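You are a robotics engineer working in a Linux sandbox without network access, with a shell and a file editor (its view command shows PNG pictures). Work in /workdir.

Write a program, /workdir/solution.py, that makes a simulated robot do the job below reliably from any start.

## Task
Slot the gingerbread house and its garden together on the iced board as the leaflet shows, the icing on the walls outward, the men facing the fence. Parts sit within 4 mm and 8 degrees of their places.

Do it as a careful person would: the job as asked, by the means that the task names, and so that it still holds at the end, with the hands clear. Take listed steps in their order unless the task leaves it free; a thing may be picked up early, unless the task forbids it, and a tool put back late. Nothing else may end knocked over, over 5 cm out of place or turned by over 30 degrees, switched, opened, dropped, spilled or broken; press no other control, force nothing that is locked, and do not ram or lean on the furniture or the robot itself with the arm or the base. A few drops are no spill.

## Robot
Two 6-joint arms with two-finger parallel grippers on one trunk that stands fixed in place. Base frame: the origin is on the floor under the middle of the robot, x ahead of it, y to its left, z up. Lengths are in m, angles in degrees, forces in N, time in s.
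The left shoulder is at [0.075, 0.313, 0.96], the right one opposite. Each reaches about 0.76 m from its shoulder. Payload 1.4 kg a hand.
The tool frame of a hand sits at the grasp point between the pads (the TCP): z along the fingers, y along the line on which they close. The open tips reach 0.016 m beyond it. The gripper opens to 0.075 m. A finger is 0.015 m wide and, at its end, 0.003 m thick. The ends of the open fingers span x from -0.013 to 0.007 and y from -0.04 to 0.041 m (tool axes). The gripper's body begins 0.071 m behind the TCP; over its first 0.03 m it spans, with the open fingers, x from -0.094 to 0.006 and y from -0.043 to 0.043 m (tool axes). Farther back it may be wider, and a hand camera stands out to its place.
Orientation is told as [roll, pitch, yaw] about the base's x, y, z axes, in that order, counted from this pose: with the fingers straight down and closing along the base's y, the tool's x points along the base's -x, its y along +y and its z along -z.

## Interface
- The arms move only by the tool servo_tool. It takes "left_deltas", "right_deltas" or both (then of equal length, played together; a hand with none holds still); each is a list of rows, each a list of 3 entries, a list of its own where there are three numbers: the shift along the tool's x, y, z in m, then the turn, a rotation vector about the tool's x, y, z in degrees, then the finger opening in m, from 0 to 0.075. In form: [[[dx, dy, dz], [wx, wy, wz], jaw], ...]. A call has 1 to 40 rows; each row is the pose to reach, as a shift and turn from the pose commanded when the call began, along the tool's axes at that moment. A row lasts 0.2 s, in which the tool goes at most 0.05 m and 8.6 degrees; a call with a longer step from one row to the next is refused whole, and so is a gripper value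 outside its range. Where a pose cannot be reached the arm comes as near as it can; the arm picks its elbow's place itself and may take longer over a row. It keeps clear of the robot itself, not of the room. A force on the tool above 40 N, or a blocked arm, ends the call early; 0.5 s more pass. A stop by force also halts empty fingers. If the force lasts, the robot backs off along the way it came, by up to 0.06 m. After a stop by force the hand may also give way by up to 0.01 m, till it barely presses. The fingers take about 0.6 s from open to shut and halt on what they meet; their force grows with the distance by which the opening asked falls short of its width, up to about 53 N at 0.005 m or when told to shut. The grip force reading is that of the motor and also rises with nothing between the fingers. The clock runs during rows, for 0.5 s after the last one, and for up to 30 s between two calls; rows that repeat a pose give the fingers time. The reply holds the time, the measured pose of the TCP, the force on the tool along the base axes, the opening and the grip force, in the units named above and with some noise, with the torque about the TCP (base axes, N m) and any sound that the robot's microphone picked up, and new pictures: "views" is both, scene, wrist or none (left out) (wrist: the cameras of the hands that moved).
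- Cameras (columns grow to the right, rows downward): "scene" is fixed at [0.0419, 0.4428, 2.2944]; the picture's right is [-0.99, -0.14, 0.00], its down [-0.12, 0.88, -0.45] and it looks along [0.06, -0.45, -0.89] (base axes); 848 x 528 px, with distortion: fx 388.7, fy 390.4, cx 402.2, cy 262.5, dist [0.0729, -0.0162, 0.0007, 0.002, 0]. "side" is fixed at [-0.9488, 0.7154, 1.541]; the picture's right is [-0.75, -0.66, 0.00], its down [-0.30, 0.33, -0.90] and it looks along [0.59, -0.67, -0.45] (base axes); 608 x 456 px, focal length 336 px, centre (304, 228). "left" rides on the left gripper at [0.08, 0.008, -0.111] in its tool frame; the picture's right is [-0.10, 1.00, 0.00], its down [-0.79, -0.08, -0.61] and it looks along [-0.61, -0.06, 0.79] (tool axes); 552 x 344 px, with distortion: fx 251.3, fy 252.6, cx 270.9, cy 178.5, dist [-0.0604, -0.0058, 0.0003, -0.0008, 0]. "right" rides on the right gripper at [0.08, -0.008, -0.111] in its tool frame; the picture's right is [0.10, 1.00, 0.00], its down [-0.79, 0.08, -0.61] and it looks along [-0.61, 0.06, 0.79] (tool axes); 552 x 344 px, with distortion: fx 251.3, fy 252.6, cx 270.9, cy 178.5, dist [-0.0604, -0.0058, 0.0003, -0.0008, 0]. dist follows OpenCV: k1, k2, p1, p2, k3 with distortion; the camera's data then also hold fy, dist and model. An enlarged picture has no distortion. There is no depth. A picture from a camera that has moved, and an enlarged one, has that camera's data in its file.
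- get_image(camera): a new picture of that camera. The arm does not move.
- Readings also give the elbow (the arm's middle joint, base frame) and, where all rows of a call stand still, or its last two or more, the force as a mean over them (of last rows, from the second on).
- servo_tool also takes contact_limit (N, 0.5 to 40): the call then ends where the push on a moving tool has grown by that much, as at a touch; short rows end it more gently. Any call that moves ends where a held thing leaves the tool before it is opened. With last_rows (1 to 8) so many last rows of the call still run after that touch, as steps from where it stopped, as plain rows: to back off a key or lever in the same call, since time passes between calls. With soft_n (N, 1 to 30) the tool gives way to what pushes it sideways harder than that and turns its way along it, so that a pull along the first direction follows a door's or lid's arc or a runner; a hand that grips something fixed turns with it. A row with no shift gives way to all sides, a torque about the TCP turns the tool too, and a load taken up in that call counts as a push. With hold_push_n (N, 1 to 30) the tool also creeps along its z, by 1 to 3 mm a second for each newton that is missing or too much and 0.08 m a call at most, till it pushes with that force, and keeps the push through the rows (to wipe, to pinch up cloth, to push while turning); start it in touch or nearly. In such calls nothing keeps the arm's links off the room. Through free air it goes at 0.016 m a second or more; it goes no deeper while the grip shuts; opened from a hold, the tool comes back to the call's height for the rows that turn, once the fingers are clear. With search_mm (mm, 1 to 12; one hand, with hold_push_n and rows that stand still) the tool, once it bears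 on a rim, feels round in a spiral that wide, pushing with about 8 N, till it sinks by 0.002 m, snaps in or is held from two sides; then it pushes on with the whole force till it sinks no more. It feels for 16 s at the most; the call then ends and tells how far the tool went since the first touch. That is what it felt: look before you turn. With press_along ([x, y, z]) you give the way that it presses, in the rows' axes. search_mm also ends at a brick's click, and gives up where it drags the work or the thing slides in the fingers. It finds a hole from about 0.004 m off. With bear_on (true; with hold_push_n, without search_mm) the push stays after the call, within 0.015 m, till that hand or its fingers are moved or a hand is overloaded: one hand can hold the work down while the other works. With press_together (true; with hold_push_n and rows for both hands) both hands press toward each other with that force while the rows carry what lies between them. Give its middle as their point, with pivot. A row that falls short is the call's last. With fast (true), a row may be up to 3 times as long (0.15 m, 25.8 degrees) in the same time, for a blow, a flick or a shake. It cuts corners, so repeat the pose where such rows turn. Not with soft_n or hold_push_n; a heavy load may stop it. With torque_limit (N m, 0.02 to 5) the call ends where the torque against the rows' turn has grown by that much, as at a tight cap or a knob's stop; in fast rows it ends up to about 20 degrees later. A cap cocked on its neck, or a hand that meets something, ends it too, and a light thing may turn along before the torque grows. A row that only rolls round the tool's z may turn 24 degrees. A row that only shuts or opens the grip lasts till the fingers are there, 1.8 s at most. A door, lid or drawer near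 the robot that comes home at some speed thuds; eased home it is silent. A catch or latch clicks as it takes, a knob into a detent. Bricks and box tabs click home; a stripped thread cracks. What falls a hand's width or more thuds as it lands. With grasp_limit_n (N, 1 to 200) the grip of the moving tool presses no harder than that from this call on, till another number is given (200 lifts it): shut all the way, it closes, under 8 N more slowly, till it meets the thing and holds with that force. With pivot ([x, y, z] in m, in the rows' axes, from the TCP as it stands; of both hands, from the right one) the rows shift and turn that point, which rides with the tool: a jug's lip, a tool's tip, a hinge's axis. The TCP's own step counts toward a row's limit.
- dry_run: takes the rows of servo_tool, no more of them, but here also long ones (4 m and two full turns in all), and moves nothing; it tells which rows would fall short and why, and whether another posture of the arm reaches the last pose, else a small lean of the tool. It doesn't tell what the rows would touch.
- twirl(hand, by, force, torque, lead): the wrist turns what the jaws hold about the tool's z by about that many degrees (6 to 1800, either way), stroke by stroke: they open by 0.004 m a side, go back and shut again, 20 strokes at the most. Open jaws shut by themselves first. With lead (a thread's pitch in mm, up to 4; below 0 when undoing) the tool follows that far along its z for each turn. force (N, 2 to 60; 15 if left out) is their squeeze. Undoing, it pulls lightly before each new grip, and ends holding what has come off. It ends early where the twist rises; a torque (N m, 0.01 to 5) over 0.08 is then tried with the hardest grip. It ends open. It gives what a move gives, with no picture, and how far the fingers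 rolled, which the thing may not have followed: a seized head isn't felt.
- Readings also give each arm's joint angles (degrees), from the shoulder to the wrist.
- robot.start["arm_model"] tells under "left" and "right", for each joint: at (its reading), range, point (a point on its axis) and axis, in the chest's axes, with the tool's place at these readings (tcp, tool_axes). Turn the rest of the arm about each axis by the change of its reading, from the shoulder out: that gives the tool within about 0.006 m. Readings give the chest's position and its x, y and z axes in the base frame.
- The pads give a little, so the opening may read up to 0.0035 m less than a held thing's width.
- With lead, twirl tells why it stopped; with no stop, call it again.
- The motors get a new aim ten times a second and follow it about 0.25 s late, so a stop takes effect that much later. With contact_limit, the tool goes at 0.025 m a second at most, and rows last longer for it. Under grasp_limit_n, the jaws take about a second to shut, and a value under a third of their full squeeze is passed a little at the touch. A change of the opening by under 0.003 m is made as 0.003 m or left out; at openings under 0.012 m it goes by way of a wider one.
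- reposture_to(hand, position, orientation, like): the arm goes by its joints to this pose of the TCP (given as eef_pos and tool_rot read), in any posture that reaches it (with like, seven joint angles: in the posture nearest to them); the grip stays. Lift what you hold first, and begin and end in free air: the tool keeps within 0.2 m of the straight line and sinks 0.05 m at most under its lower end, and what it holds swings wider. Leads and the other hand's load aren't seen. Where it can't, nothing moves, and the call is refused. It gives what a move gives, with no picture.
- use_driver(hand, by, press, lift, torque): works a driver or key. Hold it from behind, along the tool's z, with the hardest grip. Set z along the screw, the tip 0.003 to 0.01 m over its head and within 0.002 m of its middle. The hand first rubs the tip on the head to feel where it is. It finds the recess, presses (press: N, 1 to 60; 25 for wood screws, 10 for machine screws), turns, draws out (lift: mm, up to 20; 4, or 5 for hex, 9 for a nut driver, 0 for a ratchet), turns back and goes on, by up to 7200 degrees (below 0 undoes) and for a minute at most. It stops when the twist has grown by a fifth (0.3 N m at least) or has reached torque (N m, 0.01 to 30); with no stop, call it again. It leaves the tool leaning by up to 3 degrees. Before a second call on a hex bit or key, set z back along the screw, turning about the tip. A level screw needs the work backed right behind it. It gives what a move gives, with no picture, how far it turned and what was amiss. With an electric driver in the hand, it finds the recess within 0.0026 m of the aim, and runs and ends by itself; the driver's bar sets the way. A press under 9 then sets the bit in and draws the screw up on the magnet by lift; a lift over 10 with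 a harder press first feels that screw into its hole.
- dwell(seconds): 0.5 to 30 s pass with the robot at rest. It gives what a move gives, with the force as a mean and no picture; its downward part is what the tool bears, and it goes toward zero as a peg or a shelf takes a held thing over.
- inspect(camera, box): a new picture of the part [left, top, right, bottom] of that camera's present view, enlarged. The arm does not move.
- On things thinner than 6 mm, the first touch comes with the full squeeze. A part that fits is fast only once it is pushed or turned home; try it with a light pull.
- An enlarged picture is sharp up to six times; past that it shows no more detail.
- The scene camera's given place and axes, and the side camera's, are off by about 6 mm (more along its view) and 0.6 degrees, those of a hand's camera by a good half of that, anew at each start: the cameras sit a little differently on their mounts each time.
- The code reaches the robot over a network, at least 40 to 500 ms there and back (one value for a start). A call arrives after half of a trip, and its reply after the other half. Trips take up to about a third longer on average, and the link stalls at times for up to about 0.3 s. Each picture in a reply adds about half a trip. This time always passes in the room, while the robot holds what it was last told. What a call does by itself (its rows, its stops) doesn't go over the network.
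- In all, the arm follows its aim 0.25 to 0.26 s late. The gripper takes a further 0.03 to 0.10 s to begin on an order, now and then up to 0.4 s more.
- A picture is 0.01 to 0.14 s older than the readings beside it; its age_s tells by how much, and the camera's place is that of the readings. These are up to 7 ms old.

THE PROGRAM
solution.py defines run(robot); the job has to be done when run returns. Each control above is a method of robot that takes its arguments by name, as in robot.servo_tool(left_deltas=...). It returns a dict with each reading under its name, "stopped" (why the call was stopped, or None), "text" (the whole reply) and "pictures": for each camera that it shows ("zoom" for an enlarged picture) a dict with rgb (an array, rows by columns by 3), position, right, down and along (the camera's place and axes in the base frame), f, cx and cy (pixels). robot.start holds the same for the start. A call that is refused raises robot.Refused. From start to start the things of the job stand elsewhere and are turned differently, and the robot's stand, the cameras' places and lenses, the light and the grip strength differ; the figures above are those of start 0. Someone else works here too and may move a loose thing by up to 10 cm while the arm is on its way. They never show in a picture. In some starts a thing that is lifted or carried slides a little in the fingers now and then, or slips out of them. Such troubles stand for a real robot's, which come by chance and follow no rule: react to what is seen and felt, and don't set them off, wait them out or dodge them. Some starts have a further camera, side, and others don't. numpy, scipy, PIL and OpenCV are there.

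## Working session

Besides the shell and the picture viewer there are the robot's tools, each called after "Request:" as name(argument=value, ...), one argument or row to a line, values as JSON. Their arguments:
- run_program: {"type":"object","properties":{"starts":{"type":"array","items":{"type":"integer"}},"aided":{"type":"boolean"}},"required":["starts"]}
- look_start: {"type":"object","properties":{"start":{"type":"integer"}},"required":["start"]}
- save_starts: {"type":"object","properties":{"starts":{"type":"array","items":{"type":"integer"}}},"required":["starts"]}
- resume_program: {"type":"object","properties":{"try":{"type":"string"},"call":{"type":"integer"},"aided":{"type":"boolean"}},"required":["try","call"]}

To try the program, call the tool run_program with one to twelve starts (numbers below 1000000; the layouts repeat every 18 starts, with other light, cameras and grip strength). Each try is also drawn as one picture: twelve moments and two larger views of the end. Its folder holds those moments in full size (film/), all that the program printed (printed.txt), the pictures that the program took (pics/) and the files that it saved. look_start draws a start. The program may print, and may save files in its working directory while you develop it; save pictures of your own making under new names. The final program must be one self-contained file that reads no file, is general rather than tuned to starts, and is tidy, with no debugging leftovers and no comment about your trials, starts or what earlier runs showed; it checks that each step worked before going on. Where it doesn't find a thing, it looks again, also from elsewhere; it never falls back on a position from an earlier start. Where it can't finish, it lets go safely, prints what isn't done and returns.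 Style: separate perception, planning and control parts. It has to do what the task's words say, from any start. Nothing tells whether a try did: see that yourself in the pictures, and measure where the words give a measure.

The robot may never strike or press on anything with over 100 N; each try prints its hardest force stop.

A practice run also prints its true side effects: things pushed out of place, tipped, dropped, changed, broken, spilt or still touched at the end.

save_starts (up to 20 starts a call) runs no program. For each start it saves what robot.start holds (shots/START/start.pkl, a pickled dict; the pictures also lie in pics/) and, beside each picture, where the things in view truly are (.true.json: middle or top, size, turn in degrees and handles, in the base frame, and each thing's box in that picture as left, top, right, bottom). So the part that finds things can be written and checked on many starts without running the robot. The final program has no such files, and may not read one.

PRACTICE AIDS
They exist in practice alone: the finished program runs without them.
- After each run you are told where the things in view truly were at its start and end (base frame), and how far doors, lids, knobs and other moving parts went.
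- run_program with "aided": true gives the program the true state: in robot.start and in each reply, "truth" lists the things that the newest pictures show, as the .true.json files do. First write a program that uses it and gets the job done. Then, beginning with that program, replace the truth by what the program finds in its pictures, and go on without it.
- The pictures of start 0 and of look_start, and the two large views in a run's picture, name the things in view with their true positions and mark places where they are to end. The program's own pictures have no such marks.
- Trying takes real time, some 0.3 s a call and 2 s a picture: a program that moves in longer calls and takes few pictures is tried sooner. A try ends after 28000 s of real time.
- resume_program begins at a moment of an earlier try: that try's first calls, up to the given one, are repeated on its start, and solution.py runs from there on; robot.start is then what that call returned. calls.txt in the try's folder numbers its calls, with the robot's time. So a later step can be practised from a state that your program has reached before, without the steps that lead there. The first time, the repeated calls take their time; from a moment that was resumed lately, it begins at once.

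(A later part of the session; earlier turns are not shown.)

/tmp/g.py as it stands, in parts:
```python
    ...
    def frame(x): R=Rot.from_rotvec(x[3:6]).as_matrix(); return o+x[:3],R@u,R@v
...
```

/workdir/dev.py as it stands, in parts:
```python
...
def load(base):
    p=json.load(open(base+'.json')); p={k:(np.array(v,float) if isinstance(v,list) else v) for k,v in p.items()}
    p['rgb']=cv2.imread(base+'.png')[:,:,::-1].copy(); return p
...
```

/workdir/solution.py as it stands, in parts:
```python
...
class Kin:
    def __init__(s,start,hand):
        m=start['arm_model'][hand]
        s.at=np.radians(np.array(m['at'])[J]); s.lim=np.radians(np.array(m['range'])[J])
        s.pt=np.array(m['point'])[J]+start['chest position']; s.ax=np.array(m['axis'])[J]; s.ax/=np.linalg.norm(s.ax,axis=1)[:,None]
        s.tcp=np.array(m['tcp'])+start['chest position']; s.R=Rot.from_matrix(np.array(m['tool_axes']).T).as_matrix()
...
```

View /workdir/v/a.png

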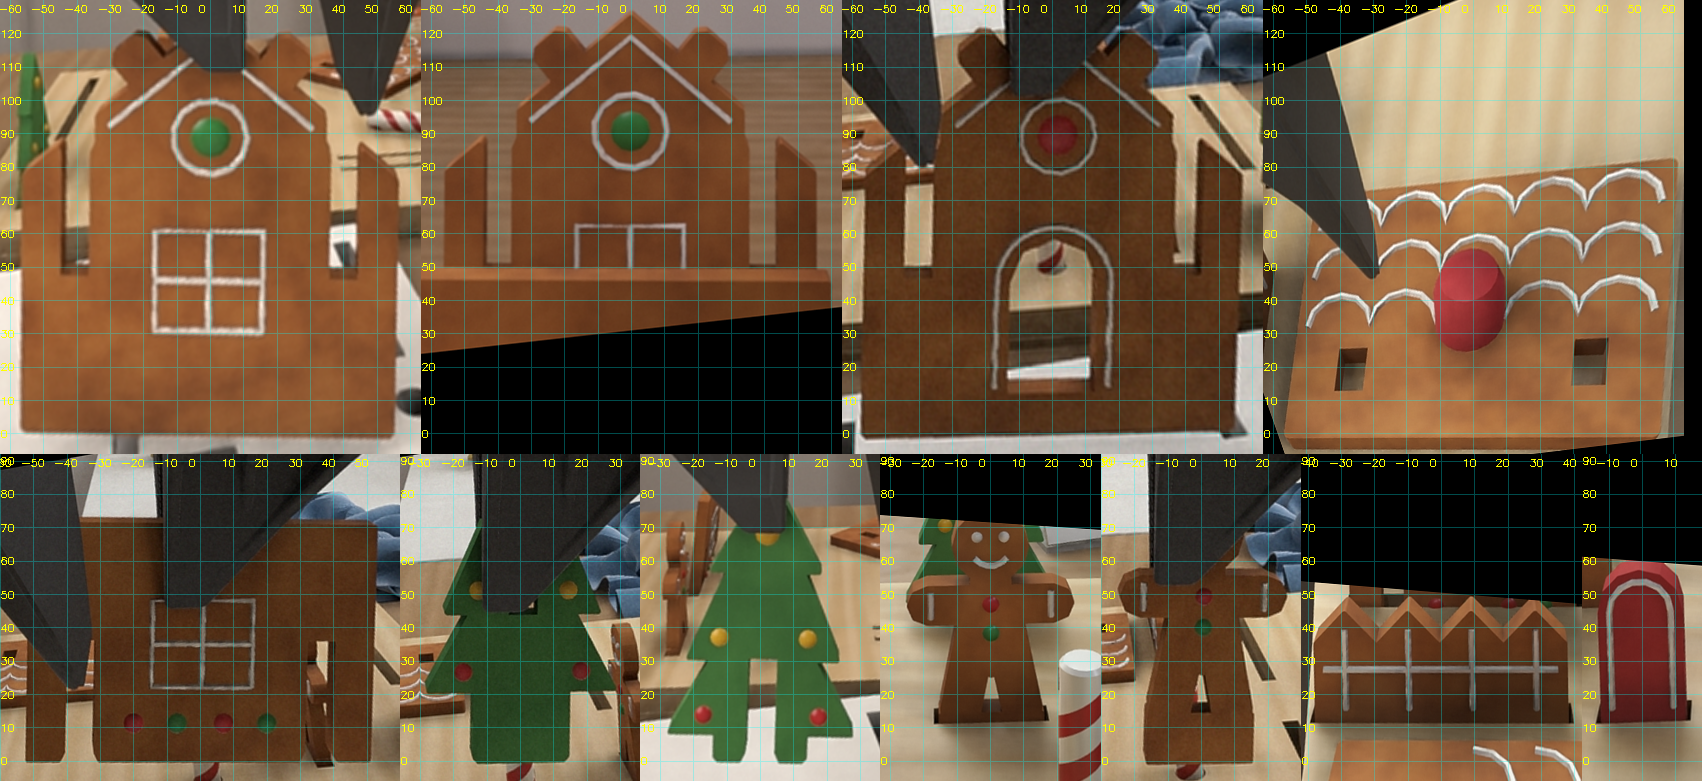

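```bash
mkdir -p /workdir/src; cd /workdir
cat > src/a_geometry.py <<'E'
"""Build the gingerbread house and its garden on the iced board, in the leaflet's order.

Parts of this file: geometry, the kit's shapes, perception, planning, control, and the job.
Lengths are in metres and angles in radians, except where a name or comment says mm or degrees.
"""
import cv2
import numpy as np
from scipy.spatial.transform import Rotation

# ======================================================================================
# Geometry
# ======================================================================================

MM = 1e-3
DEG = np.pi / 180
UP = np.array([0.0, 0.0, 1.0])
FINGERS_DOWN = np.diag([-1.0, 1.0, -1.0, 1.0])


def pose(x=0.0, y=0.0, z=0.0, yaw=0.0, pitch=0.0, roll=0.0):
    """4 x 4 pose from a place and from turns about the fixed x (roll), y (pitch) and z (yaw) axes."""
    T = np.eye(4)
    T[:3, :3] = Rotation.from_euler("xyz", [roll, pitch, yaw]).as_matrix()
    T[:3, 3] = x, y, z
    return T


def inverse(T):
    out = np.eye(4)
    out[:3, :3] = T[:3, :3].T
    out[:3, 3] = -T[:3, :3].T @ T[:3, 3]
    return out


def apply(T, points):
    return np.asarray(points) @ T[:3, :3].T + T[:3, 3]


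def from_step(step):
    """Pose from six numbers: a shift and a rotation vector."""
    T = np.eye(4)
    T[:3, :3] = Rotation.from_rotvec(step[3:]).as_matrix()
    T[:3, 3] = step[:3]
    return T


def to_step(T):
    return np.r_[T[:3, 3], Rotation.from_matrix(T[:3, :3]).as_rotvec()]


def gap(A, B):
    """The step that leads from pose A to pose B, in A's axes."""
    return to_step(inverse(A) @ B)


def blend(A, B, share):
    return A @ from_step(gap(A, B) * share)


def shifted(T, shift):
    out = T.copy()
    out[:3, 3] += shift
    return out


def yaw_of(T):
    return np.arctan2(T[1, 0], T[0, 0])


def wrap(angle):
    return (angle + np.pi) % (2 * np.pi) - np.pi


def unit(v):
    return v / np.maximum(np.linalg.norm(v, axis=-1, keepdims=True), 1e-12)


def spread(shift_mm, turn_deg):
    """Six standard deviations of a pose, each given as one number or as three."""
    return np.r_[np.ones(3) * shift_mm * MM, np.ones(3) * turn_deg * DEG]


class Prism:
    """A flat outline with holes (mm), drawn out along one axis from `low` to `high` (mm)."""

    AXES = {"z": np.eye(3), "y": np.array([[1.0, 0, 0], [0, 0, 1], [0, 1, 0]]),
            "x": np.array([[0.0, 1, 0], [0, 0, 1], [1, 0, 0]])}

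    def __init__(self, outline, holes, axis, low, high, colour):
        self.rings = [self._wound(outline, 1)] + [self._wound(hole, -1) for hole in holes]
        self.axes = self.AXES[axis]
        self.low, self.high, self.colour = low * MM, high * MM, colour
        self.starts = np.vstack(self.rings)
        self.sides = np.vstack([np.roll(ring, -1, 0) - ring for ring in self.rings])
        self.box = np.array([[*self.starts.min(0), self.low], [*self.starts.max(0), self.high]])

    @staticmethod
    def _wound(ring, sense):
        ring = np.array(ring, float) * MM
        after = np.roll(ring, -1, 0)
        area = np.sum(ring[:, 0] * after[:, 1] - ring[:, 1] * after[:, 0])
        return ring if area * sense > 0 else ring[::-1]

    def edges(self):
        """Each convex edge as (start, end, normal of one face, normal of the other, is a hole's edge)."""
        for number, ring in enumerate(self.rings):
            after = np.roll(ring, -1, 0)
            along = unit(after - ring)
            normals = np.c_[along[:, 1], -along[:, 0], np.zeros(len(ring))]
            for i in range(len(ring)):
                found = [([*ring[i], level], [*after[i], level], cap * UP, normals[i])
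                         for level, cap in ((self.low, -1), (self.high, 1))]
                if np.cross(normals[i - 1], normals[i])[2] > 1e-3:
                    found.append(([*ring[i], self.low], [*ring[i], self.high], normals[i - 1], normals[i]))
                for edge in found:
                    yield (*(np.array(edge) @ self.axes), number > 0)

    def _covers(self, flat):
        """Whether points of the outline's plane lie on the material."""
        rel = flat[:, None, :] - self.starts
        rise = self.sides[:, 1]
        spans = (rel[..., 1] < 0) != (rel[..., 1] < rise)
        left = rel[..., 0] < self.sides[:, 0] * rel[..., 1] / np.where(rise == 0, 1, rise)
        return (spans & left).sum(1) % 2 == 1

    def hides(self, eye, points):
        """Whether the prism lies between the eye and each point."""
        eye, rays = self.axes @ eye, (points - eye) @ self.axes.T
        ends = (self.box[:, None, :] - eye) / np.where(np.abs(rays) < 1e-9, 1e-9, rays)
        enter, leave = np.maximum(ends.min(0).max(1), 0), np.minimum(ends.max(0).min(1), 1)
        hidden = enter < leave
        if hidden.any():
            first = eye[:2] + rays[hidden, :2] * enter[hidden, None]
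            run = rays[hidden, :2] * (leave - enter)[hidden, None]
            rel = self.starts - first[:, None, :]
            det = run[:, None, 0] * self.sides[:, 1] - run[:, None, 1] * self.sides[:, 0]
            det = np.where(np.abs(det) < 1e-15, 1e-15, det)
            on_run = (rel[..., 0] * self.sides[:, 1] - rel[..., 1] * self.sides[:, 0]) / det
            on_side = (rel[..., 0] * run[:, None, 1] - rel[..., 1] * run[:, None, 0]) / det
            crosses = ((on_run >= 0) & (on_run <= 1) & (on_side >= 0) & (on_side <= 1)).any(1)
            hidden[hidden] = crosses | self._covers(first + run / 2)
        return hidden

    def distance(self, points):
        """How far each point is from the prism; negative inside."""
        local = points @ self.axes.T
        rel = local[:, None, :2] - self.starts
        share = np.clip((rel * self.sides).sum(2) / (self.sides ** 2).sum(1), 0, 1)
        flat = np.linalg.norm(rel - share[..., None] * self.sides, axis=2).min(1)
        flat = np.where(self._covers(local[:, :2]), -flat, flat)
        deep = np.maximum(self.low - local[:, 2], local[:, 2] - self.high)
        return np.hypot(np.maximum(flat, 0), np.maximum(deep, 0)) + np.minimum(np.maximum(flat, deep), 0)


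class Shape:
    """Prisms that make one rigid thing, with points strung along its edges for matching to pictures."""

    def __init__(self, *prisms, spacing=1.0):
        self.prisms = prisms
        rows, colours = [], []
        for prism in prisms:
            for start, end, first, second, in_hole in prism.edges():
                length = np.linalg.norm(end - start)
                count = max(1, int(length / (spacing * MM)))
                for k in range(count):
                    share = (k + 0.5) / count
                    rows.append(np.r_[start + (end - start) * share, (end - start) / length, first, second,
                                      in_hole, min(share, 1 - share) * length, length / count])
                    colours.append(prism.colour)
        rows = np.array(rows)
        self.points, self.along, self.first, self.second = (rows[:, k:k + 3] for k in (0, 3, 6, 9))
        self.in_hole, self.to_corner, self.pitch = rows[:, 12] > 0, rows[:, 13], rows[:, 14]
        self.colours = np.array(colours)
        self.box = np.array([self.points.min(0), self.points.max(0)])

    def distance(self, points):
        return np.min([prism.distance(points) for prism in self.prisms], axis=0)


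class Body:
    """A frame that hangs on another frame (or on the robot's base), with a shape if it is a thing."""

    def __init__(self, name, shape=None, local=None, parent=None):
        self.name, self.shape, self.parent = name, shape, parent
        self.local = np.eye(4) if local is None else local

    @property
    def world(self):
        return self.local if self.parent is None else self.parent.world @ self.local

    def hangs_on(self, other):
        return self is other or (self.parent is not None and self.parent.hangs_on(other))

    def hang_on(self, parent):
        """Change the parent without moving."""
        world = self.world
        self.parent, self.local = parent, world if parent is None else inverse(parent.world) @ world
E
cat > src/b_kit.py <<'E'


# ======================================================================================
# The kit: shapes of its parts, and their places in the racks and on the board (mm)
# ======================================================================================
# A biscuit's frame: origin in the middle of its foot, x along it, z up, icing toward -y.
# The board's frame: origin in the middle of its top, x along it, the fence toward -y.
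# A rack's frame: origin on its top under the gable, axes as those of the biscuits in it.

WHITE, WOOD, GINGER, RED, GREEN, CANDY, BLACK = range(7)
THICK = 7.0
SLOT = 8.4
SLOT_DEPTH = 12.0
ROOF_PITCH = 40 * DEG
APEX = 125.0


def mirrored(half):
    return [*half, *((-x, y) for x, y in half[::-1] if x != 0)]


def rectangle(x, y, width, depth):
    return [(x + a * width / 2, y + b * depth / 2) for a, b in ((-1, -1), (1, -1), (1, 1), (-1, 1))]


def arc(x, y, radius, first=0, last=345, count=24):
    return [(x + radius * np.cos(a), y + radius * np.sin(a)) for a in np.linspace(first, last, count) * DEG]


def biscuit(half, holes=(), colour=GINGER):
    return Shape(Prism(mirrored(half), holes, "y", -THICK / 2, THICK / 2, colour))


def on_slope(down, out):
    """The point of a gable's outline that lies so far down from its apex and so far out from its slope."""
    cos, sin = np.cos(ROOF_PITCH), np.sin(ROOF_PITCH)
    return down * cos + out * sin, APEX - down * sin + out * cos


def gable(holes):
    peg = [on_slope(*p) for p in ((30.5, 0), (30.5, 7), (28, 10), (21, 10), (18.5, 7), (18.5, 0))]
    return biscuit([(55, 0), (56, 2), (56, 78), (44.2, 87.9), (44.2, 48), (35.8, 48), (35.8, 84), (34.5, 96),
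                    *peg, (0, APEX)], holes)


def rack_shape(side, slots):
    holes = [arc(side * x, y, 6.7) if length is None else rectangle(side * x, y, length, SLOT)
             for x, y, length in slots]
    return Shape(Prism(rectangle(side * 45, -112, 240, 285), holes, "z", -17, 0, WOOD))


DOOR_GABLE = gable([mirrored([(12, 12), *arc(0, 47, 12, 0, 90, 4)[:-1], (0, 59)])])
WINDOW_GABLE = gable([])
WALL = biscuit([(30.6, 0), (31.8, 4), (31.8, 36), (40.2, 36), (40.2, 4), (41.4, 0), (52, 0), (52, 72)])
DOOR = biscuit([(11.5, 0), (12.5, 2), *arc(0, 44.5, 12.5, 0, 90, 5)[:-1], (0, 57)], colour=RED)
SHORT_TREE = biscuit([(13, 0), (14, 2), (14, 20), (28, 20), (17.5, 44), (22.5, 44), (12, 68), (5.4, 68),
                      (4.2, 64), (4.2, 44)], colour=GREEN)
TALL_TREE = biscuit([(4.2, 32), (4.2, 4), (5.4, 0), (14, 0), (14, 8), (28, 8), (17.5, 32), (22.5, 32), (12, 56),
                     (17, 56), (0, 86)], colour=GREEN)
MAN = biscuit([(15, 0), (16, 2), (16, 16), (14.5, 18), (9.5, 42), (20, 42), (24, 45), (25, 49), (24, 53), (20, 56),
               (6, 56), *arc(0, 66.5, 11.5, -40, 90, 7)[:-1], (0, 78)], [[(-3, 17), (3, 17), (0, 27)]])
FENCE = biscuit([(37, 0), (38, 2), (38, 36), (28.5, 46), (19, 36), (9.5, 46), (0, 36)])
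POST = Shape(Prism(arc(0, 0, 6), [], "z", 0, 60, CANDY))
RIDGE_STICK = Shape(Prism(arc(0, 0, 6), [], "x", -55, 55, CANDY))
# A roof's frame: origin in the middle of its underside, x toward the eave, y along the ridge.
ROOF_HOLE, KNOB = -22.0, -7.0
ROOF = Shape(Prism(rectangle(0, 0, 86, 112), [rectangle(ROOF_HOLE, y, 13.4, 9) for y in (-36, 36)], "z", 0, THICK,
                   GINGER),
             Prism(arc(KNOB, 0, 10), [], "z", THICK, THICK + 18, RED))

BOARD_SLOTS = [(0, 76, 114, SLOT), (0, 4, 114, SLOT), (19, -17, SLOT, 26.5), (-108, 34.5, 29.5, SLOT),
               (108, 20, 33.7, SLOT), (-70, -45, 33.7, SLOT), (-88, -90, 78, SLOT), (88, -90, 78, SLOT)]
BOARD = Shape(Prism([p for x, y, a in ((128, 98, 0), (-128, 98, 90), (-128, -98, 180), (128, -98, 270))
                     for p in arc(x, y, 12, a, a + 90, 4)],
                    [rectangle(*slot) for slot in BOARD_SLOTS] + [arc(x, -90, 6.7) for x in (-28, 28)],
                    "z", -SLOT_DEPTH, 0, WHITE))
RACK_SLOTS = [(0, 0, 114), (0, -60, 106), (115, -60, 33.7), (-15, -115, 78), (135, -115, None), (115, 0, 29.5)]
RACKS = {"left": rack_shape(1, RACK_SLOTS + [(70, -115, 26.5)]), "right": rack_shape(-1, RACK_SLOTS)}
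E
cat > src/c_perception.py <<'E'


# ======================================================================================
# Perception
# ======================================================================================

def rising(value, low, high):
    return np.clip((value - low) / (high - low), 0, 1)


def colour_share(rgb, colour):
    """How much (0 to 1) white-balanced pixels look like a colour of the kit."""
    red, green, blue = (np.log(rgb[..., k] + 6) for k in range(3))
    warm, yellow = red - green, green - blue
    if colour == GINGER:
        return rising(warm, 0.3, 0.46) * rising(yellow, 0.15, 0.35)
    if colour == RED:
        return rising(warm, 0.5, 0.8) * rising(-yellow, -0.35, -0.15)
    if colour == GREEN:
        return rising(-warm, 0.05, 0.3) * rising(yellow, 0.0, 0.2)
    if colour == WOOD:
        return rising(-warm, -0.3, -0.2) * rising(yellow, 0.1, 0.2)
    if colour == BLACK:
        return rising(-green, -np.log(110), -np.log(70)) * rising(-np.abs(red - blue), -0.5, -0.25)
    if colour == CANDY:
        return rising(-yellow, -0.24, -0.12) * rising(red, np.log(60), np.log(90)) * rising(warm, -0.2, -0.1)
    return rising(-np.abs(red - blue), -0.32, -0.18) * rising(green, np.log(80), np.log(120))


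class Picture:
    """One image with its lens. `camera` is a frame with x to the right, y down and z along the view."""

    def __init__(self, data, camera, balance=(1.0, 1.0, 1.0)):
        self.camera = camera
        self.rgb = np.asarray(data["rgb"], np.float32) * np.asarray(balance, np.float32)
        self.height, self.width = self.rgb.shape[:2]
        self.focal = np.array([data["f"], data.get("fy", data["f"])])
        self.centre = np.array([data["cx"], data["cy"]])
        self.dist = np.array(data.get("dist", np.zeros(5)))
        self.blocked = np.zeros((self.height, self.width), np.uint8)
        self._shares = {}

    @staticmethod
    def reported_pose(data):
        T = np.eye(4)
        T[:3, :3] = Rotation.from_matrix(np.array([data["right"], data["down"], data["along"]]).T).as_matrix()
        T[:3, 3] = data["position"]
        return T

    def pixels(self, local):
        """Pixels of points given in the camera's frame; far outside the picture if they are not in front."""
        flat = local[..., :2] / np.maximum(local[..., 2:], 1e-3)
        x, y = flat[..., 0], flat[..., 1]
        k1, k2, p1, p2, k3 = self.dist
        r = np.minimum(x * x + y * y, 2.5)
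        gain = 1 + r * (k1 + r * (k2 + r * k3))
        bent = np.stack([x * gain + 2 * p1 * x * y + p2 * (r + 2 * x * x),
                         y * gain + 2 * p2 * x * y + p1 * (r + 2 * y * y)], -1)
        return np.where((r < 2.5)[..., None], self.centre + self.focal * bent, -1e4)

    def project(self, points):
        return self.pixels(apply(inverse(self.camera.world), points))

    def shows(self, pixels, border=3):
        inside = ((pixels > border) & (pixels < np.array([self.width, self.height]) - border)).all(-1)
        columns, rows = np.moveaxis(np.where(inside[..., None], pixels, 0).astype(int), -1, 0)
        return inside & (self.blocked[rows, columns] == 0)

    def sample(self, image, pixels):
        """Values of an image of this picture's size at a two-dimensional array of pixels."""
        return cv2.remap(image, (pixels - 0.5).astype(np.float32), None, cv2.INTER_LINEAR,
                         borderMode=cv2.BORDER_REPLICATE)

    def share(self, colour, blur=0.0):
        if (colour, blur) not in self._shares:
            image = colour_share(self.rgb, colour).astype(np.float32) if blur == 0 else \
                cv2.GaussianBlur(self.share(colour), (0, 0), blur)
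            self._shares[colour, blur] = image
        return self._shares[colour, blur]


class Contour:
    """The points of a body's edges that a picture should show, and the picture's edges found beside them."""

    def __init__(self, picture, body, scene, spacing=4.0):
        self.picture, self.body = picture, body
        shape = body.shape
        to_camera = inverse(picture.camera.world) @ body.world
        eye = inverse(to_camera)[:3, 3]
        view = unit(eye - shape.points)
        facing = np.c_[(view * shape.first).sum(1), (view * shape.second).sum(1)]
        slab = np.isin(shape.colours, (WHITE, WOOD))
        outline = (facing[:, 0] > 0) != (facing[:, 1] > 0)
        crease = (facing > 0.12).all(1) & ((shape.first * shape.second).sum(1) < 0.8) & (shape.colours != CANDY)
        wanted = np.where(slab, (shape.first[:, 2] > 0.9) & (outline | shape.in_hole), outline | crease)

        local = apply(to_camera, shape.points)
        pixels = picture.pixels(local)
        tangent = (picture.pixels(local + shape.along @ to_camera[:3, :3].T * 1e-4) - pixels) / 1e-4
        scale = np.linalg.norm(tangent, axis=1)
        wanted &= picture.shows(pixels) & (shape.to_corner * scale > np.where(shape.pitch < 2 * shape.to_corner, 1.5, 0.5))
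        walked = np.cumsum(shape.pitch * scale * wanted / np.where(slab & ~shape.in_hole, 3, 1)) // spacing
        index = np.flatnonzero(wanted & (np.diff(walked, prepend=-1) > 0))

        outward = unit(shape.first[index] + shape.second[index])
        lifted = apply(body.world, shape.points[index] + outward * 0.3 * MM)
        index = index[~hidden(picture.camera.world[:3, 3], lifted, scene)]

        self.points, self.colours = shape.points[index], shape.colours[index]
        self.slab, self.crease = slab[index], (crease & ~slab)[index]
        self.in_hole = shape.in_hole[index]
        self.normals = unit(tangent[index][:, ::-1] * [1, -1])
        outward = np.where(self.slab[:, None], shape.second[index], shape.first[index] + shape.second[index])
        beside = picture.pixels(local[index] + outward @ to_camera[:3, :3].T * 1e-4) - pixels[index]
        self.normals *= np.where((beside * self.normals).sum(1) < 0, -1, 1)[:, None]
        self.found = pixels[index]
        self.strength = np.zeros(len(index))

    def pixels(self):
        return self.picture.project(apply(self.body.world, self.points))

    def misfit(self):
        """Pixels by which each found edge lies outside its point."""
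        return ((self.found - self.pixels()) * self.normals).sum(1)

    def match(self, reach):
        """Look along each point's normal, up to `reach` pixels, for the edge that looks like it."""
        if not len(self.points):
            return
        picture, pixels = self.picture, self.pixels()
        offsets = np.arange(-reach - 3, reach + 3.1, 0.5)
        line = pixels[:, None] + self.normals[:, None] * offsets[:, None]
        side = self.normals[:, None, ::-1] * [1, -1]
        profile = sum(picture.sample(picture.rgb, line + side * k) for k in (-1, 0, 1)) / 3
        change = (profile[:, 4:-8] + profile[:, 5:-7] - profile[:, 7:-5] - profile[:, 8:-4]) / 2
        inner, outer = profile[:, 2:-10], profile[:, 10:-2]
        offsets = offsets[6:-6]
        size = np.where(self.slab[:, None], np.maximum(change.mean(2), 0), np.linalg.norm(change, axis=2) / 1.7)
        likeness = np.zeros_like(size)
        for colour in np.unique(self.colours):
            rows = self.colours == colour
            inside, outside = colour_share(inner[rows], colour), colour_share(outer[rows], colour)
            likeness[rows] = np.where(self.slab[rows, None], 0.4 + 0.6 * inside,
                                      np.where(self.crease[rows, None], 0.6 * inside * outside,
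                                               inside * (1 - 0.6 * outside)))
        level = np.maximum(inner, outer).mean(2) + 25
        score = likeness * np.tanh(size / level / 0.2) * np.exp(-0.5 * (offsets / reach) ** 2)
        peak = np.zeros(size.shape, bool)
        peak[:, 1:-1] = (size[:, 1:-1] > size[:, :-2]) & (size[:, 1:-1] >= size[:, 2:]) & (size[:, 1:-1] > 3)
        score = np.where(peak & picture.shows(line[:, 6:-6], 1), score, 0)
        rows, best = np.arange(len(score)), np.clip(score.argmax(1), 1, len(offsets) - 2)
        before, at, after = (size[rows, best + k] for k in (-1, 0, 1))
        fine = np.clip(0.5 * (before - after) / np.minimum(before - 2 * at + after, -1e-6), -0.5, 0.5)
        self.found = pixels + self.normals * (offsets[best] + 0.5 * fine)[:, None]
        self.strength = rising(score[rows, best], 0.04, 0.4)

    def agreement(self, tolerance=1.2):
        """The share of the outline's points that have an edge of the right look within `tolerance` pixels."""
        counted = ~self.crease
        if not counted.any():
            return 0.0
        return float(np.mean(((self.strength > 0.1) & (np.abs(self.misfit()) < tolerance))[counted]))


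def hidden(eye, points, scene):
    """Whether some body of the scene lies between the eye and each point."""
    covered = np.zeros(len(points), bool)
    for body in scene if len(points) else ():
        back = inverse(body.world)
        local_eye, local = apply(back, eye), apply(back, points)
        for prism in body.shape.prisms:
            covered |= prism.hides(local_eye, local)
    return covered


class Fit:
    """Move frames, each within its spread, till the edges of bodies lie on the edges in pictures.

    `free` maps each frame that may move to its six standard deviations, in its own axes.
    """

    def __init__(self, pictures, bodies, free, scene, reaches=(8, 5, 3, 2), expected=None):
        self.free = list(free)
        self.expected = {node: node.local for node in free} | (expected or {})
        self.stiffness = np.concatenate([np.maximum(free[node], 1e-7) ** -2.0 for node in self.free])
        for number, reach in enumerate(reaches):
            if number % 2 == 0:
                self.contours = [Contour(picture, body, scene) for picture in pictures for body in bodies]
            for contour in self.contours:
                contour.match(reach)
            for _ in range(3):
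                self._step(reach / 4)

    def _step(self, tolerance):
        strain = np.concatenate([gap(self.expected[node], node.local) for node in self.free])
        matrix, vector = np.diag(self.stiffness), -self.stiffness * strain
        for contour in self.contours:
            if len(contour.points):
                misfit, slopes = contour.misfit(), self._slopes(contour)
                weights = contour.strength / (1 + (misfit / tolerance) ** 2) ** 2 / (2 * tolerance) ** 2
                matrix += slopes.T @ (slopes * weights[:, None])
                vector += slopes.T @ (weights * misfit)
        self.covariance = np.linalg.inv(matrix)
        for node, step in zip(self.free, (self.covariance @ vector).reshape(-1, 6)):
            node.local = node.local @ from_step(step)

    def _slopes(self, contour):
        """Pixels that each point moves along its normal for a unit step of each free frame."""
        camera = contour.picture.camera
        points = apply(contour.body.world, contour.points)
        local = apply(inverse(camera.world), points)
        pull = contour.normals * contour.picture.focal / local[:, 2:]
        pull = np.c_[pull, -(pull * local[:, :2]).sum(1) / local[:, 2]] @ camera.world[:3, :3].T
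        slopes = np.zeros((len(points), 6 * len(self.free)))
        for k, node in enumerate(self.free):
            sign = int(contour.body.hangs_on(node)) - int(camera.hangs_on(node))
            if sign:
                T = node.world
                slopes[:, 6 * k:6 * k + 6] = sign * np.c_[pull @ T[:3, :3],
                                                          np.cross(points - T[:3, 3], pull) @ T[:3, :3]]
        return slopes

    def count(self, body):
        return sum(int((~c.crease).sum()) for c in self.contours if c.body is body)

    def agreement(self, body):
        return sum(c.agreement() * (~c.crease).sum() for c in self.contours if c.body is body) / max(self.count(body), 1)

    def deviation(self, node):
        k = 6 * self.free.index(node)
        return np.sqrt(np.diag(self.covariance)[k:k + 6])
E
cat > lib.py <<'E'
import glob,json,pickle
for _f in sorted(glob.glob('/workdir/src/[a-y]_*.py')): exec(compile(open(_f).read(),_f,'exec'))
np.set_printoptions(precision=4,suppress=True,linewidth=170)
def loadpic(base):
    p=json.load(open(base+'.json')); p['rgb']=cv2.imread(base+'.png')[:,:,::-1].copy(); return p
def mk(base):
    d=loadpic(base); return Picture(d,Body('cam',None,Picture.reported_pose(d)))
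def draw(pic,contours,k=2):
    im=cv2.resize(np.clip(pic.rgb,0,255).astype('u1'),None,fx=k,fy=k,interpolation=cv2.INTER_CUBIC)
    im[cv2.resize(pic.blocked,None,fx=k,fy=k,interpolation=0)>0,2]=110
    for c in contours:
        if c.picture is not pic or not len(c.points): continue
        for p,m,s,cr in zip(c.pixels(),c.misfit(),c.strength,c.crease):
            col=((0,200,255) if cr else (0,255,0)) if s>0.1 and abs(m)<1.2 else (255,0,255)
            cv2.circle(im,(int((p[0]*k-.5)*16),int((p[1]*k-.5)*16)),16,col,-1,cv2.LINE_AA,4)
    return im
def wr(n,im): cv2.imwrite(n,np.ascontiguousarray(im[:,:,::-1]))
def sheet(ims,cols,size=(552,344),name='/workdir/v/a.png'):
    ims=[cv2.resize(i,size,interpolation=cv2.INTER_AREA) for i in ims]
    while len(ims)%cols: ims.append(ims[0]*0)
    wr(name,np.vstack([np.hstack(ims[r:r+cols]) for r in range(0,len(ims),cols)]))
def edge_table(contours,prism,cap=None):
    "mean outward offset (mm) of found edges per polygon side"
    acc={}
    for c in contours:
        if not len(c.points): continue
        L=c.points@prism.axes.T; m=c.misfit(); T=c.body.world
        for i,(p,l) in enumerate(zip(c.points,L)):
            if c.strength[i]<0.3 or c.crease[i] or min(abs(l[2]-prism.low),abs(l[2]-prism.high))>1e-6: continue
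            rel=l[:2]-prism.starts; sh=np.clip((rel*prism.sides).sum(1)/(prism.sides**2).sum(1),0,1); d=np.linalg.norm(rel-sh[:,None]*prism.sides,axis=1); j=d.argmin()
            if d[j]>1e-5: continue
            n=np.r_[unit(prism.sides[j])[::-1]*[1,-1],0]@prism.axes
            a=c.picture.project(apply(T,np.array([p,p+n*1e-3]))); g=(a[1]-a[0])@c.normals[i]
            if abs(g)>0.6: acc.setdefault(j,[]).append(m[i]/g)
    return {j:(np.median(v),len(v)) for j,v in sorted(acc.items())}
def show_edges(contours,prism,minlen=3):
    for j,(m,n) in edge_table(contours,prism).items():
        if np.linalg.norm(prism.sides[j])*1e3>minlen: print('  (%.1f,%.1f)-(%.1f,%.1f) %+.2f n%d'%(*prism.starts[j]*1e3,*(prism.starts[j]+prism.sides[j])*1e3,m,n),end=';')
    print()
E
cat > /tmp/h.py <<'E'
import sys,time; sys.path.insert(0,'/workdir')
from lib import *
def coarse(pic,body,R=45):
    c=Contour(pic,body,[body]); p=c.pixels(); g=cv2.GaussianBlur(np.log(pic.rgb.mean(2)+10),(0,0),2.0*pic.focal[0]/251)
    k=pic.focal[0]/251
    S=np.stack(np.meshgrid(np.arange(-R,R+1,2),np.arange(-R,R+1,2)),-1).reshape(-1,2)*k
    sc=np.tanh(3*(pic.sample(g,p[None]+S[:,None]-c.normals*2*k)-pic.sample(g,p[None]+S[:,None]+c.normals*2*k))).mean(1)
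    s=S[sc.argmax()]/pic.focal
    pic.camera.local=pic.camera.local@from_step(np.r_[0,0,0,s[1],-s[0],0])
if __name__=='__main__':
  ims=[];C=[]
  for n in ['runs/003_start0/pics/008_zoom','runs/010_start0/ba','runs/010_start0/ba_z0','runs/010_start0/ba_z1','runs/010_start0/bb','runs/010_start0/bb_z0']:
    pic=mk(n); b=Body('b',BOARD,pose(.447,.038,.764,-87*DEG)); c0=pic.camera.local
    if '_z' in n and '008' not in n: pic.camera.local=last
    else: coarse(pic,b,45 if '008' not in n else 8)
    t=time.time(); f=Fit([pic],[b],{pic.camera:spread(15,4)},[b],reaches=(14,12,8,5,3,2)); last=pic.camera.local
    print(n,round(time.time()-t,2),f.agreement(b),f.count(b),gap(c0,last)/spread(1,1),f.deviation(pic.camera)/spread(1,1), np.median(f.contours[0].misfit()[f.contours[0].in_hole]))
    ims.append(draw(pic,f.contours))
    if '_z' in n: C+=f.contours
  show_edges(C,BOARD.prisms[0],7)
  sheet(ims,3)
E
python3 /tmp/h.py
```

```text
runs/003_start0/pics/008_zoom 0.1 0.9939516129032258 496 [  0.3215   5.0515 -11.2213  -0.027   -0.1169   0.1923] [5.0189 5.418  2.0973 0.1773 0.1744 0.0977] 0.2858026151801555
runs/010_start0/ba 0.04 0.9072164948453608 291 [  2.5729   3.159  -14.1138   5.7226   0.7859   1.5984] [1.0555 1.4811 0.3706 0.2828 0.1795 0.1134] 0.28690630092334074
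runs/010_start0/ba_z0 0.05 0.9328703703703703 432 [  2.7886   3.5528 -14.5535   5.8881   0.7555   1.5804] [0.6539 0.8965 0.2305 0.1714 0.1112 0.0745] 0.2802181594101406
runs/010_start0/ba_z1 0.04 0.896551724137931 319 [  3.8815   8.4568 -11.9426   7.0375   0.5507   1.5004] [0.8063 1.7221 0.6456 0.3808 0.1473 0.0859] 0.40687033351261
runs/010_start0/bb 0.04 0.5821428571428572 280 [-1.2863 17.629   3.4108  5.7759 -2.167  -1.6995] [0.9545 1.1755 0.5339 0.314  0.1871 0.181 ] 0.07525511860336417
runs/010_start0/bb_z0 0.04 0.5432098765432098 405 [-1.4946 17.7983  3.6875  5.8666 -2.2037 -1.6038] [0.6253 0.7289 0.3566 0.1989 0.1258 0.1076] 0.04494159465616281
  (128.0,110.0)-(-128.0,110.0) +0.02 n71;  (-140.0,98.0)-(-140.0,-98.0) +0.09 n25;  (-128.0,-110.0)-(128.0,-110.0) -0.03 n60;  (140.0,-98.0)-(140.0,98.0) +0.03 n36;  (-57.0,80.2)-(57.0,80.2) +0.21 n101;  (57.0,80.2)-(57.0,71.8) +0.40 n4;  (57.0,71.8)-(-57.0,71.8) +0.22 n101;  (-57.0,71.8)-(-57.0,80.2) +0.19 n4;  (-57.0,8.2)-(57.0,8.2) +0.31 n113;  (57.0,8.2)-(57.0,-0.2) +0.49 n7;  (57.0,-0.2)-(-57.0,-0.2) +0.14 n122;  (-57.0,-0.2)-(-57.0,8.2) +0.17 n11;  (14.8,-3.8)-(23.2,-3.8) +0.27 n5;  (23.2,-3.8)-(23.2,-30.2) +0.26 n16;  (23.2,-30.2)-(14.8,-30.2) +0.05 n11;  (14.8,-30.2)-(14.8,-3.8) +0.24 n19;  (-122.8,38.7)-(-93.2,38.7) -0.04 n39;  (-93.2,38.7)-(-93.2,30.3) +0.20 n9;  (-93.2,30.3)-(-122.8,30.3) +0.57 n39;  (-122.8,30.3)-(-122.8,38.7) +0.08 n11;  (91.2,24.2)-(124.9,24.2) +0.20 n18;  (124.9,24.2)-(124.9,15.8) +0.15 n5;  (124.9,15.8)-(91.2,15.8) +0.32 n19;  (91.2,15.8)-(91.2,24.2) +0.21 n5;  (-86.8,-40.8)-(-53.2,-40.8) +0.24 n45;  (-53.2,-40.8)-(-53.2,-49.2) +0.30 n13;  (-53.2,-49.2)-(-86.8,-49.2) +0.23 n46;  (-86.8,-49.2)-(-86.8,-40.8) +0.09 n12;  (-127.0,-85.8)-(-49.0,-85.8) +0.35 n106;  (-49.0,-85.8)-(-49.0,-94.2) +0.36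 n13;  (-49.0,-94.2)-(-127.0,-94.2) +0.07 n91;  (-127.0,-94.2)-(-127.0,-85.8) +0.25 n5;  (49.0,-85.8)-(127.0,-85.8) +0.20 n57;  (127.0,-85.8)-(127.0,-94.2) +0.38 n5;  (127.0,-94.2)-(49.0,-94.2) +0.14 n59;  (49.0,-94.2)-(49.0,-85.8) +0.31 n7;
```

View /workdir/v/a.png

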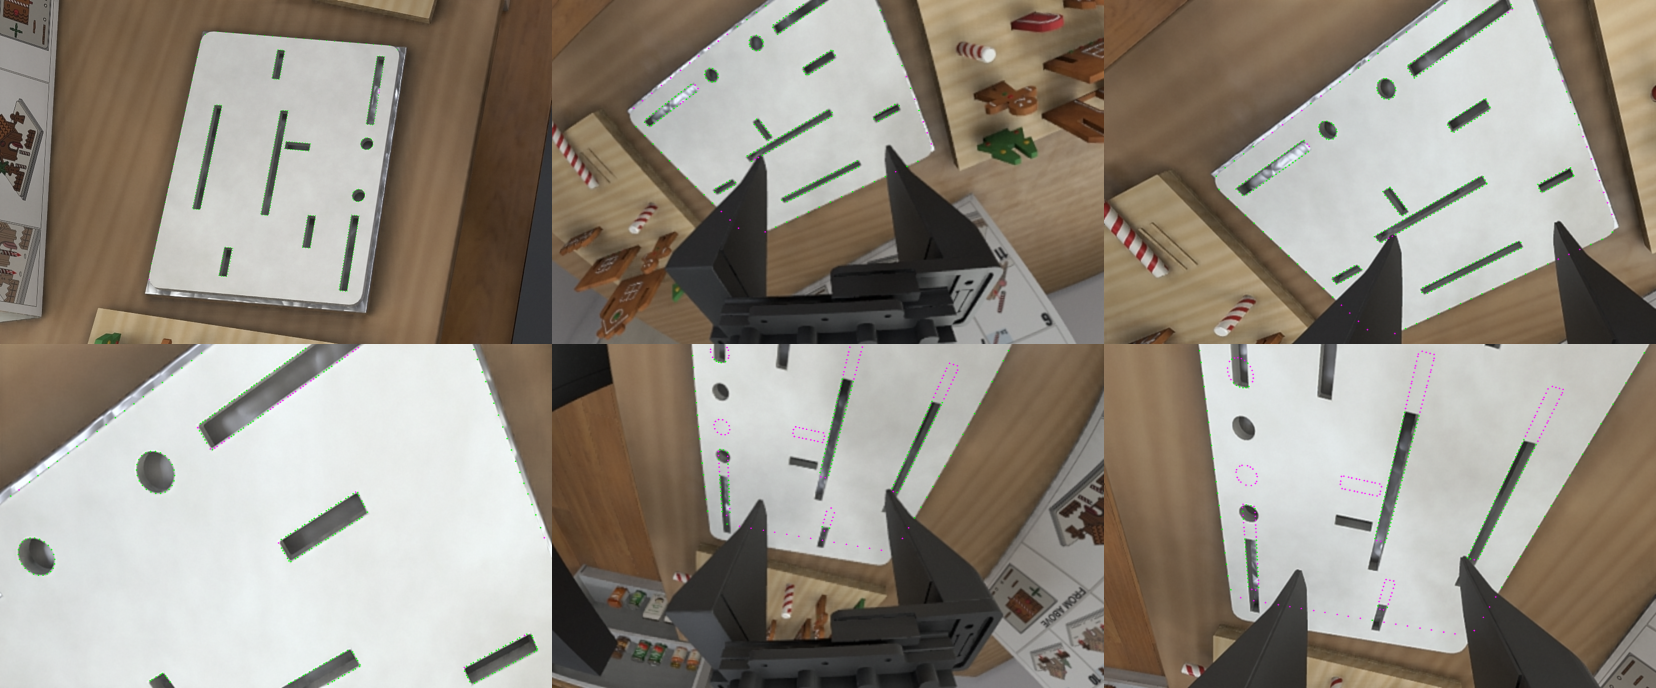

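```bash
cd /workdir && ls -la && wc -l src/*.py *.py
```

```text
total 6804
drwxr-xr-x  8 agent agent    4096 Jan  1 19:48 .
drwxr-xr-x 22 root  root     4096 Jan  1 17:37 ..
-rw-r--r--  1 agent agent 6902140 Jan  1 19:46 S.pkl
-rw-r--r--  1 agent agent    1674 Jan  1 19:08 dev.py
-rw-r--r--  1 agent agent    3048 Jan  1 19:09 explib.py
-rw-r--r--  1 agent agent    2220 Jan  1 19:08 kin.py
-rw-r--r--  1 agent agent    2450 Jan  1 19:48 lib.py
drwxr-xr-x  2 agent agent    4096 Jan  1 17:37 pics
drwxr-xr-x 11 agent agent    4096 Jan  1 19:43 runs
drwxr-xr-x 20 agent agent    4096 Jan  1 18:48 shots
-rw-r--r--  1 agent agent    6825 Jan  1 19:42 solution.py
drwxr-xr-x  2 agent agent    4096 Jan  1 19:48 src
drwxr-xr-x  3 agent agent    4096 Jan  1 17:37 start0
drwxr-xr-x  2 agent agent    4096 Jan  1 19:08 v
  197 src/a_geometry.py
   78 src/b_kit.py
  231 src/c_perception.py
   29 dev.py
   47 explib.py
   42 kin.py
   39 lib.py
  110 solution.py
  773 total
```

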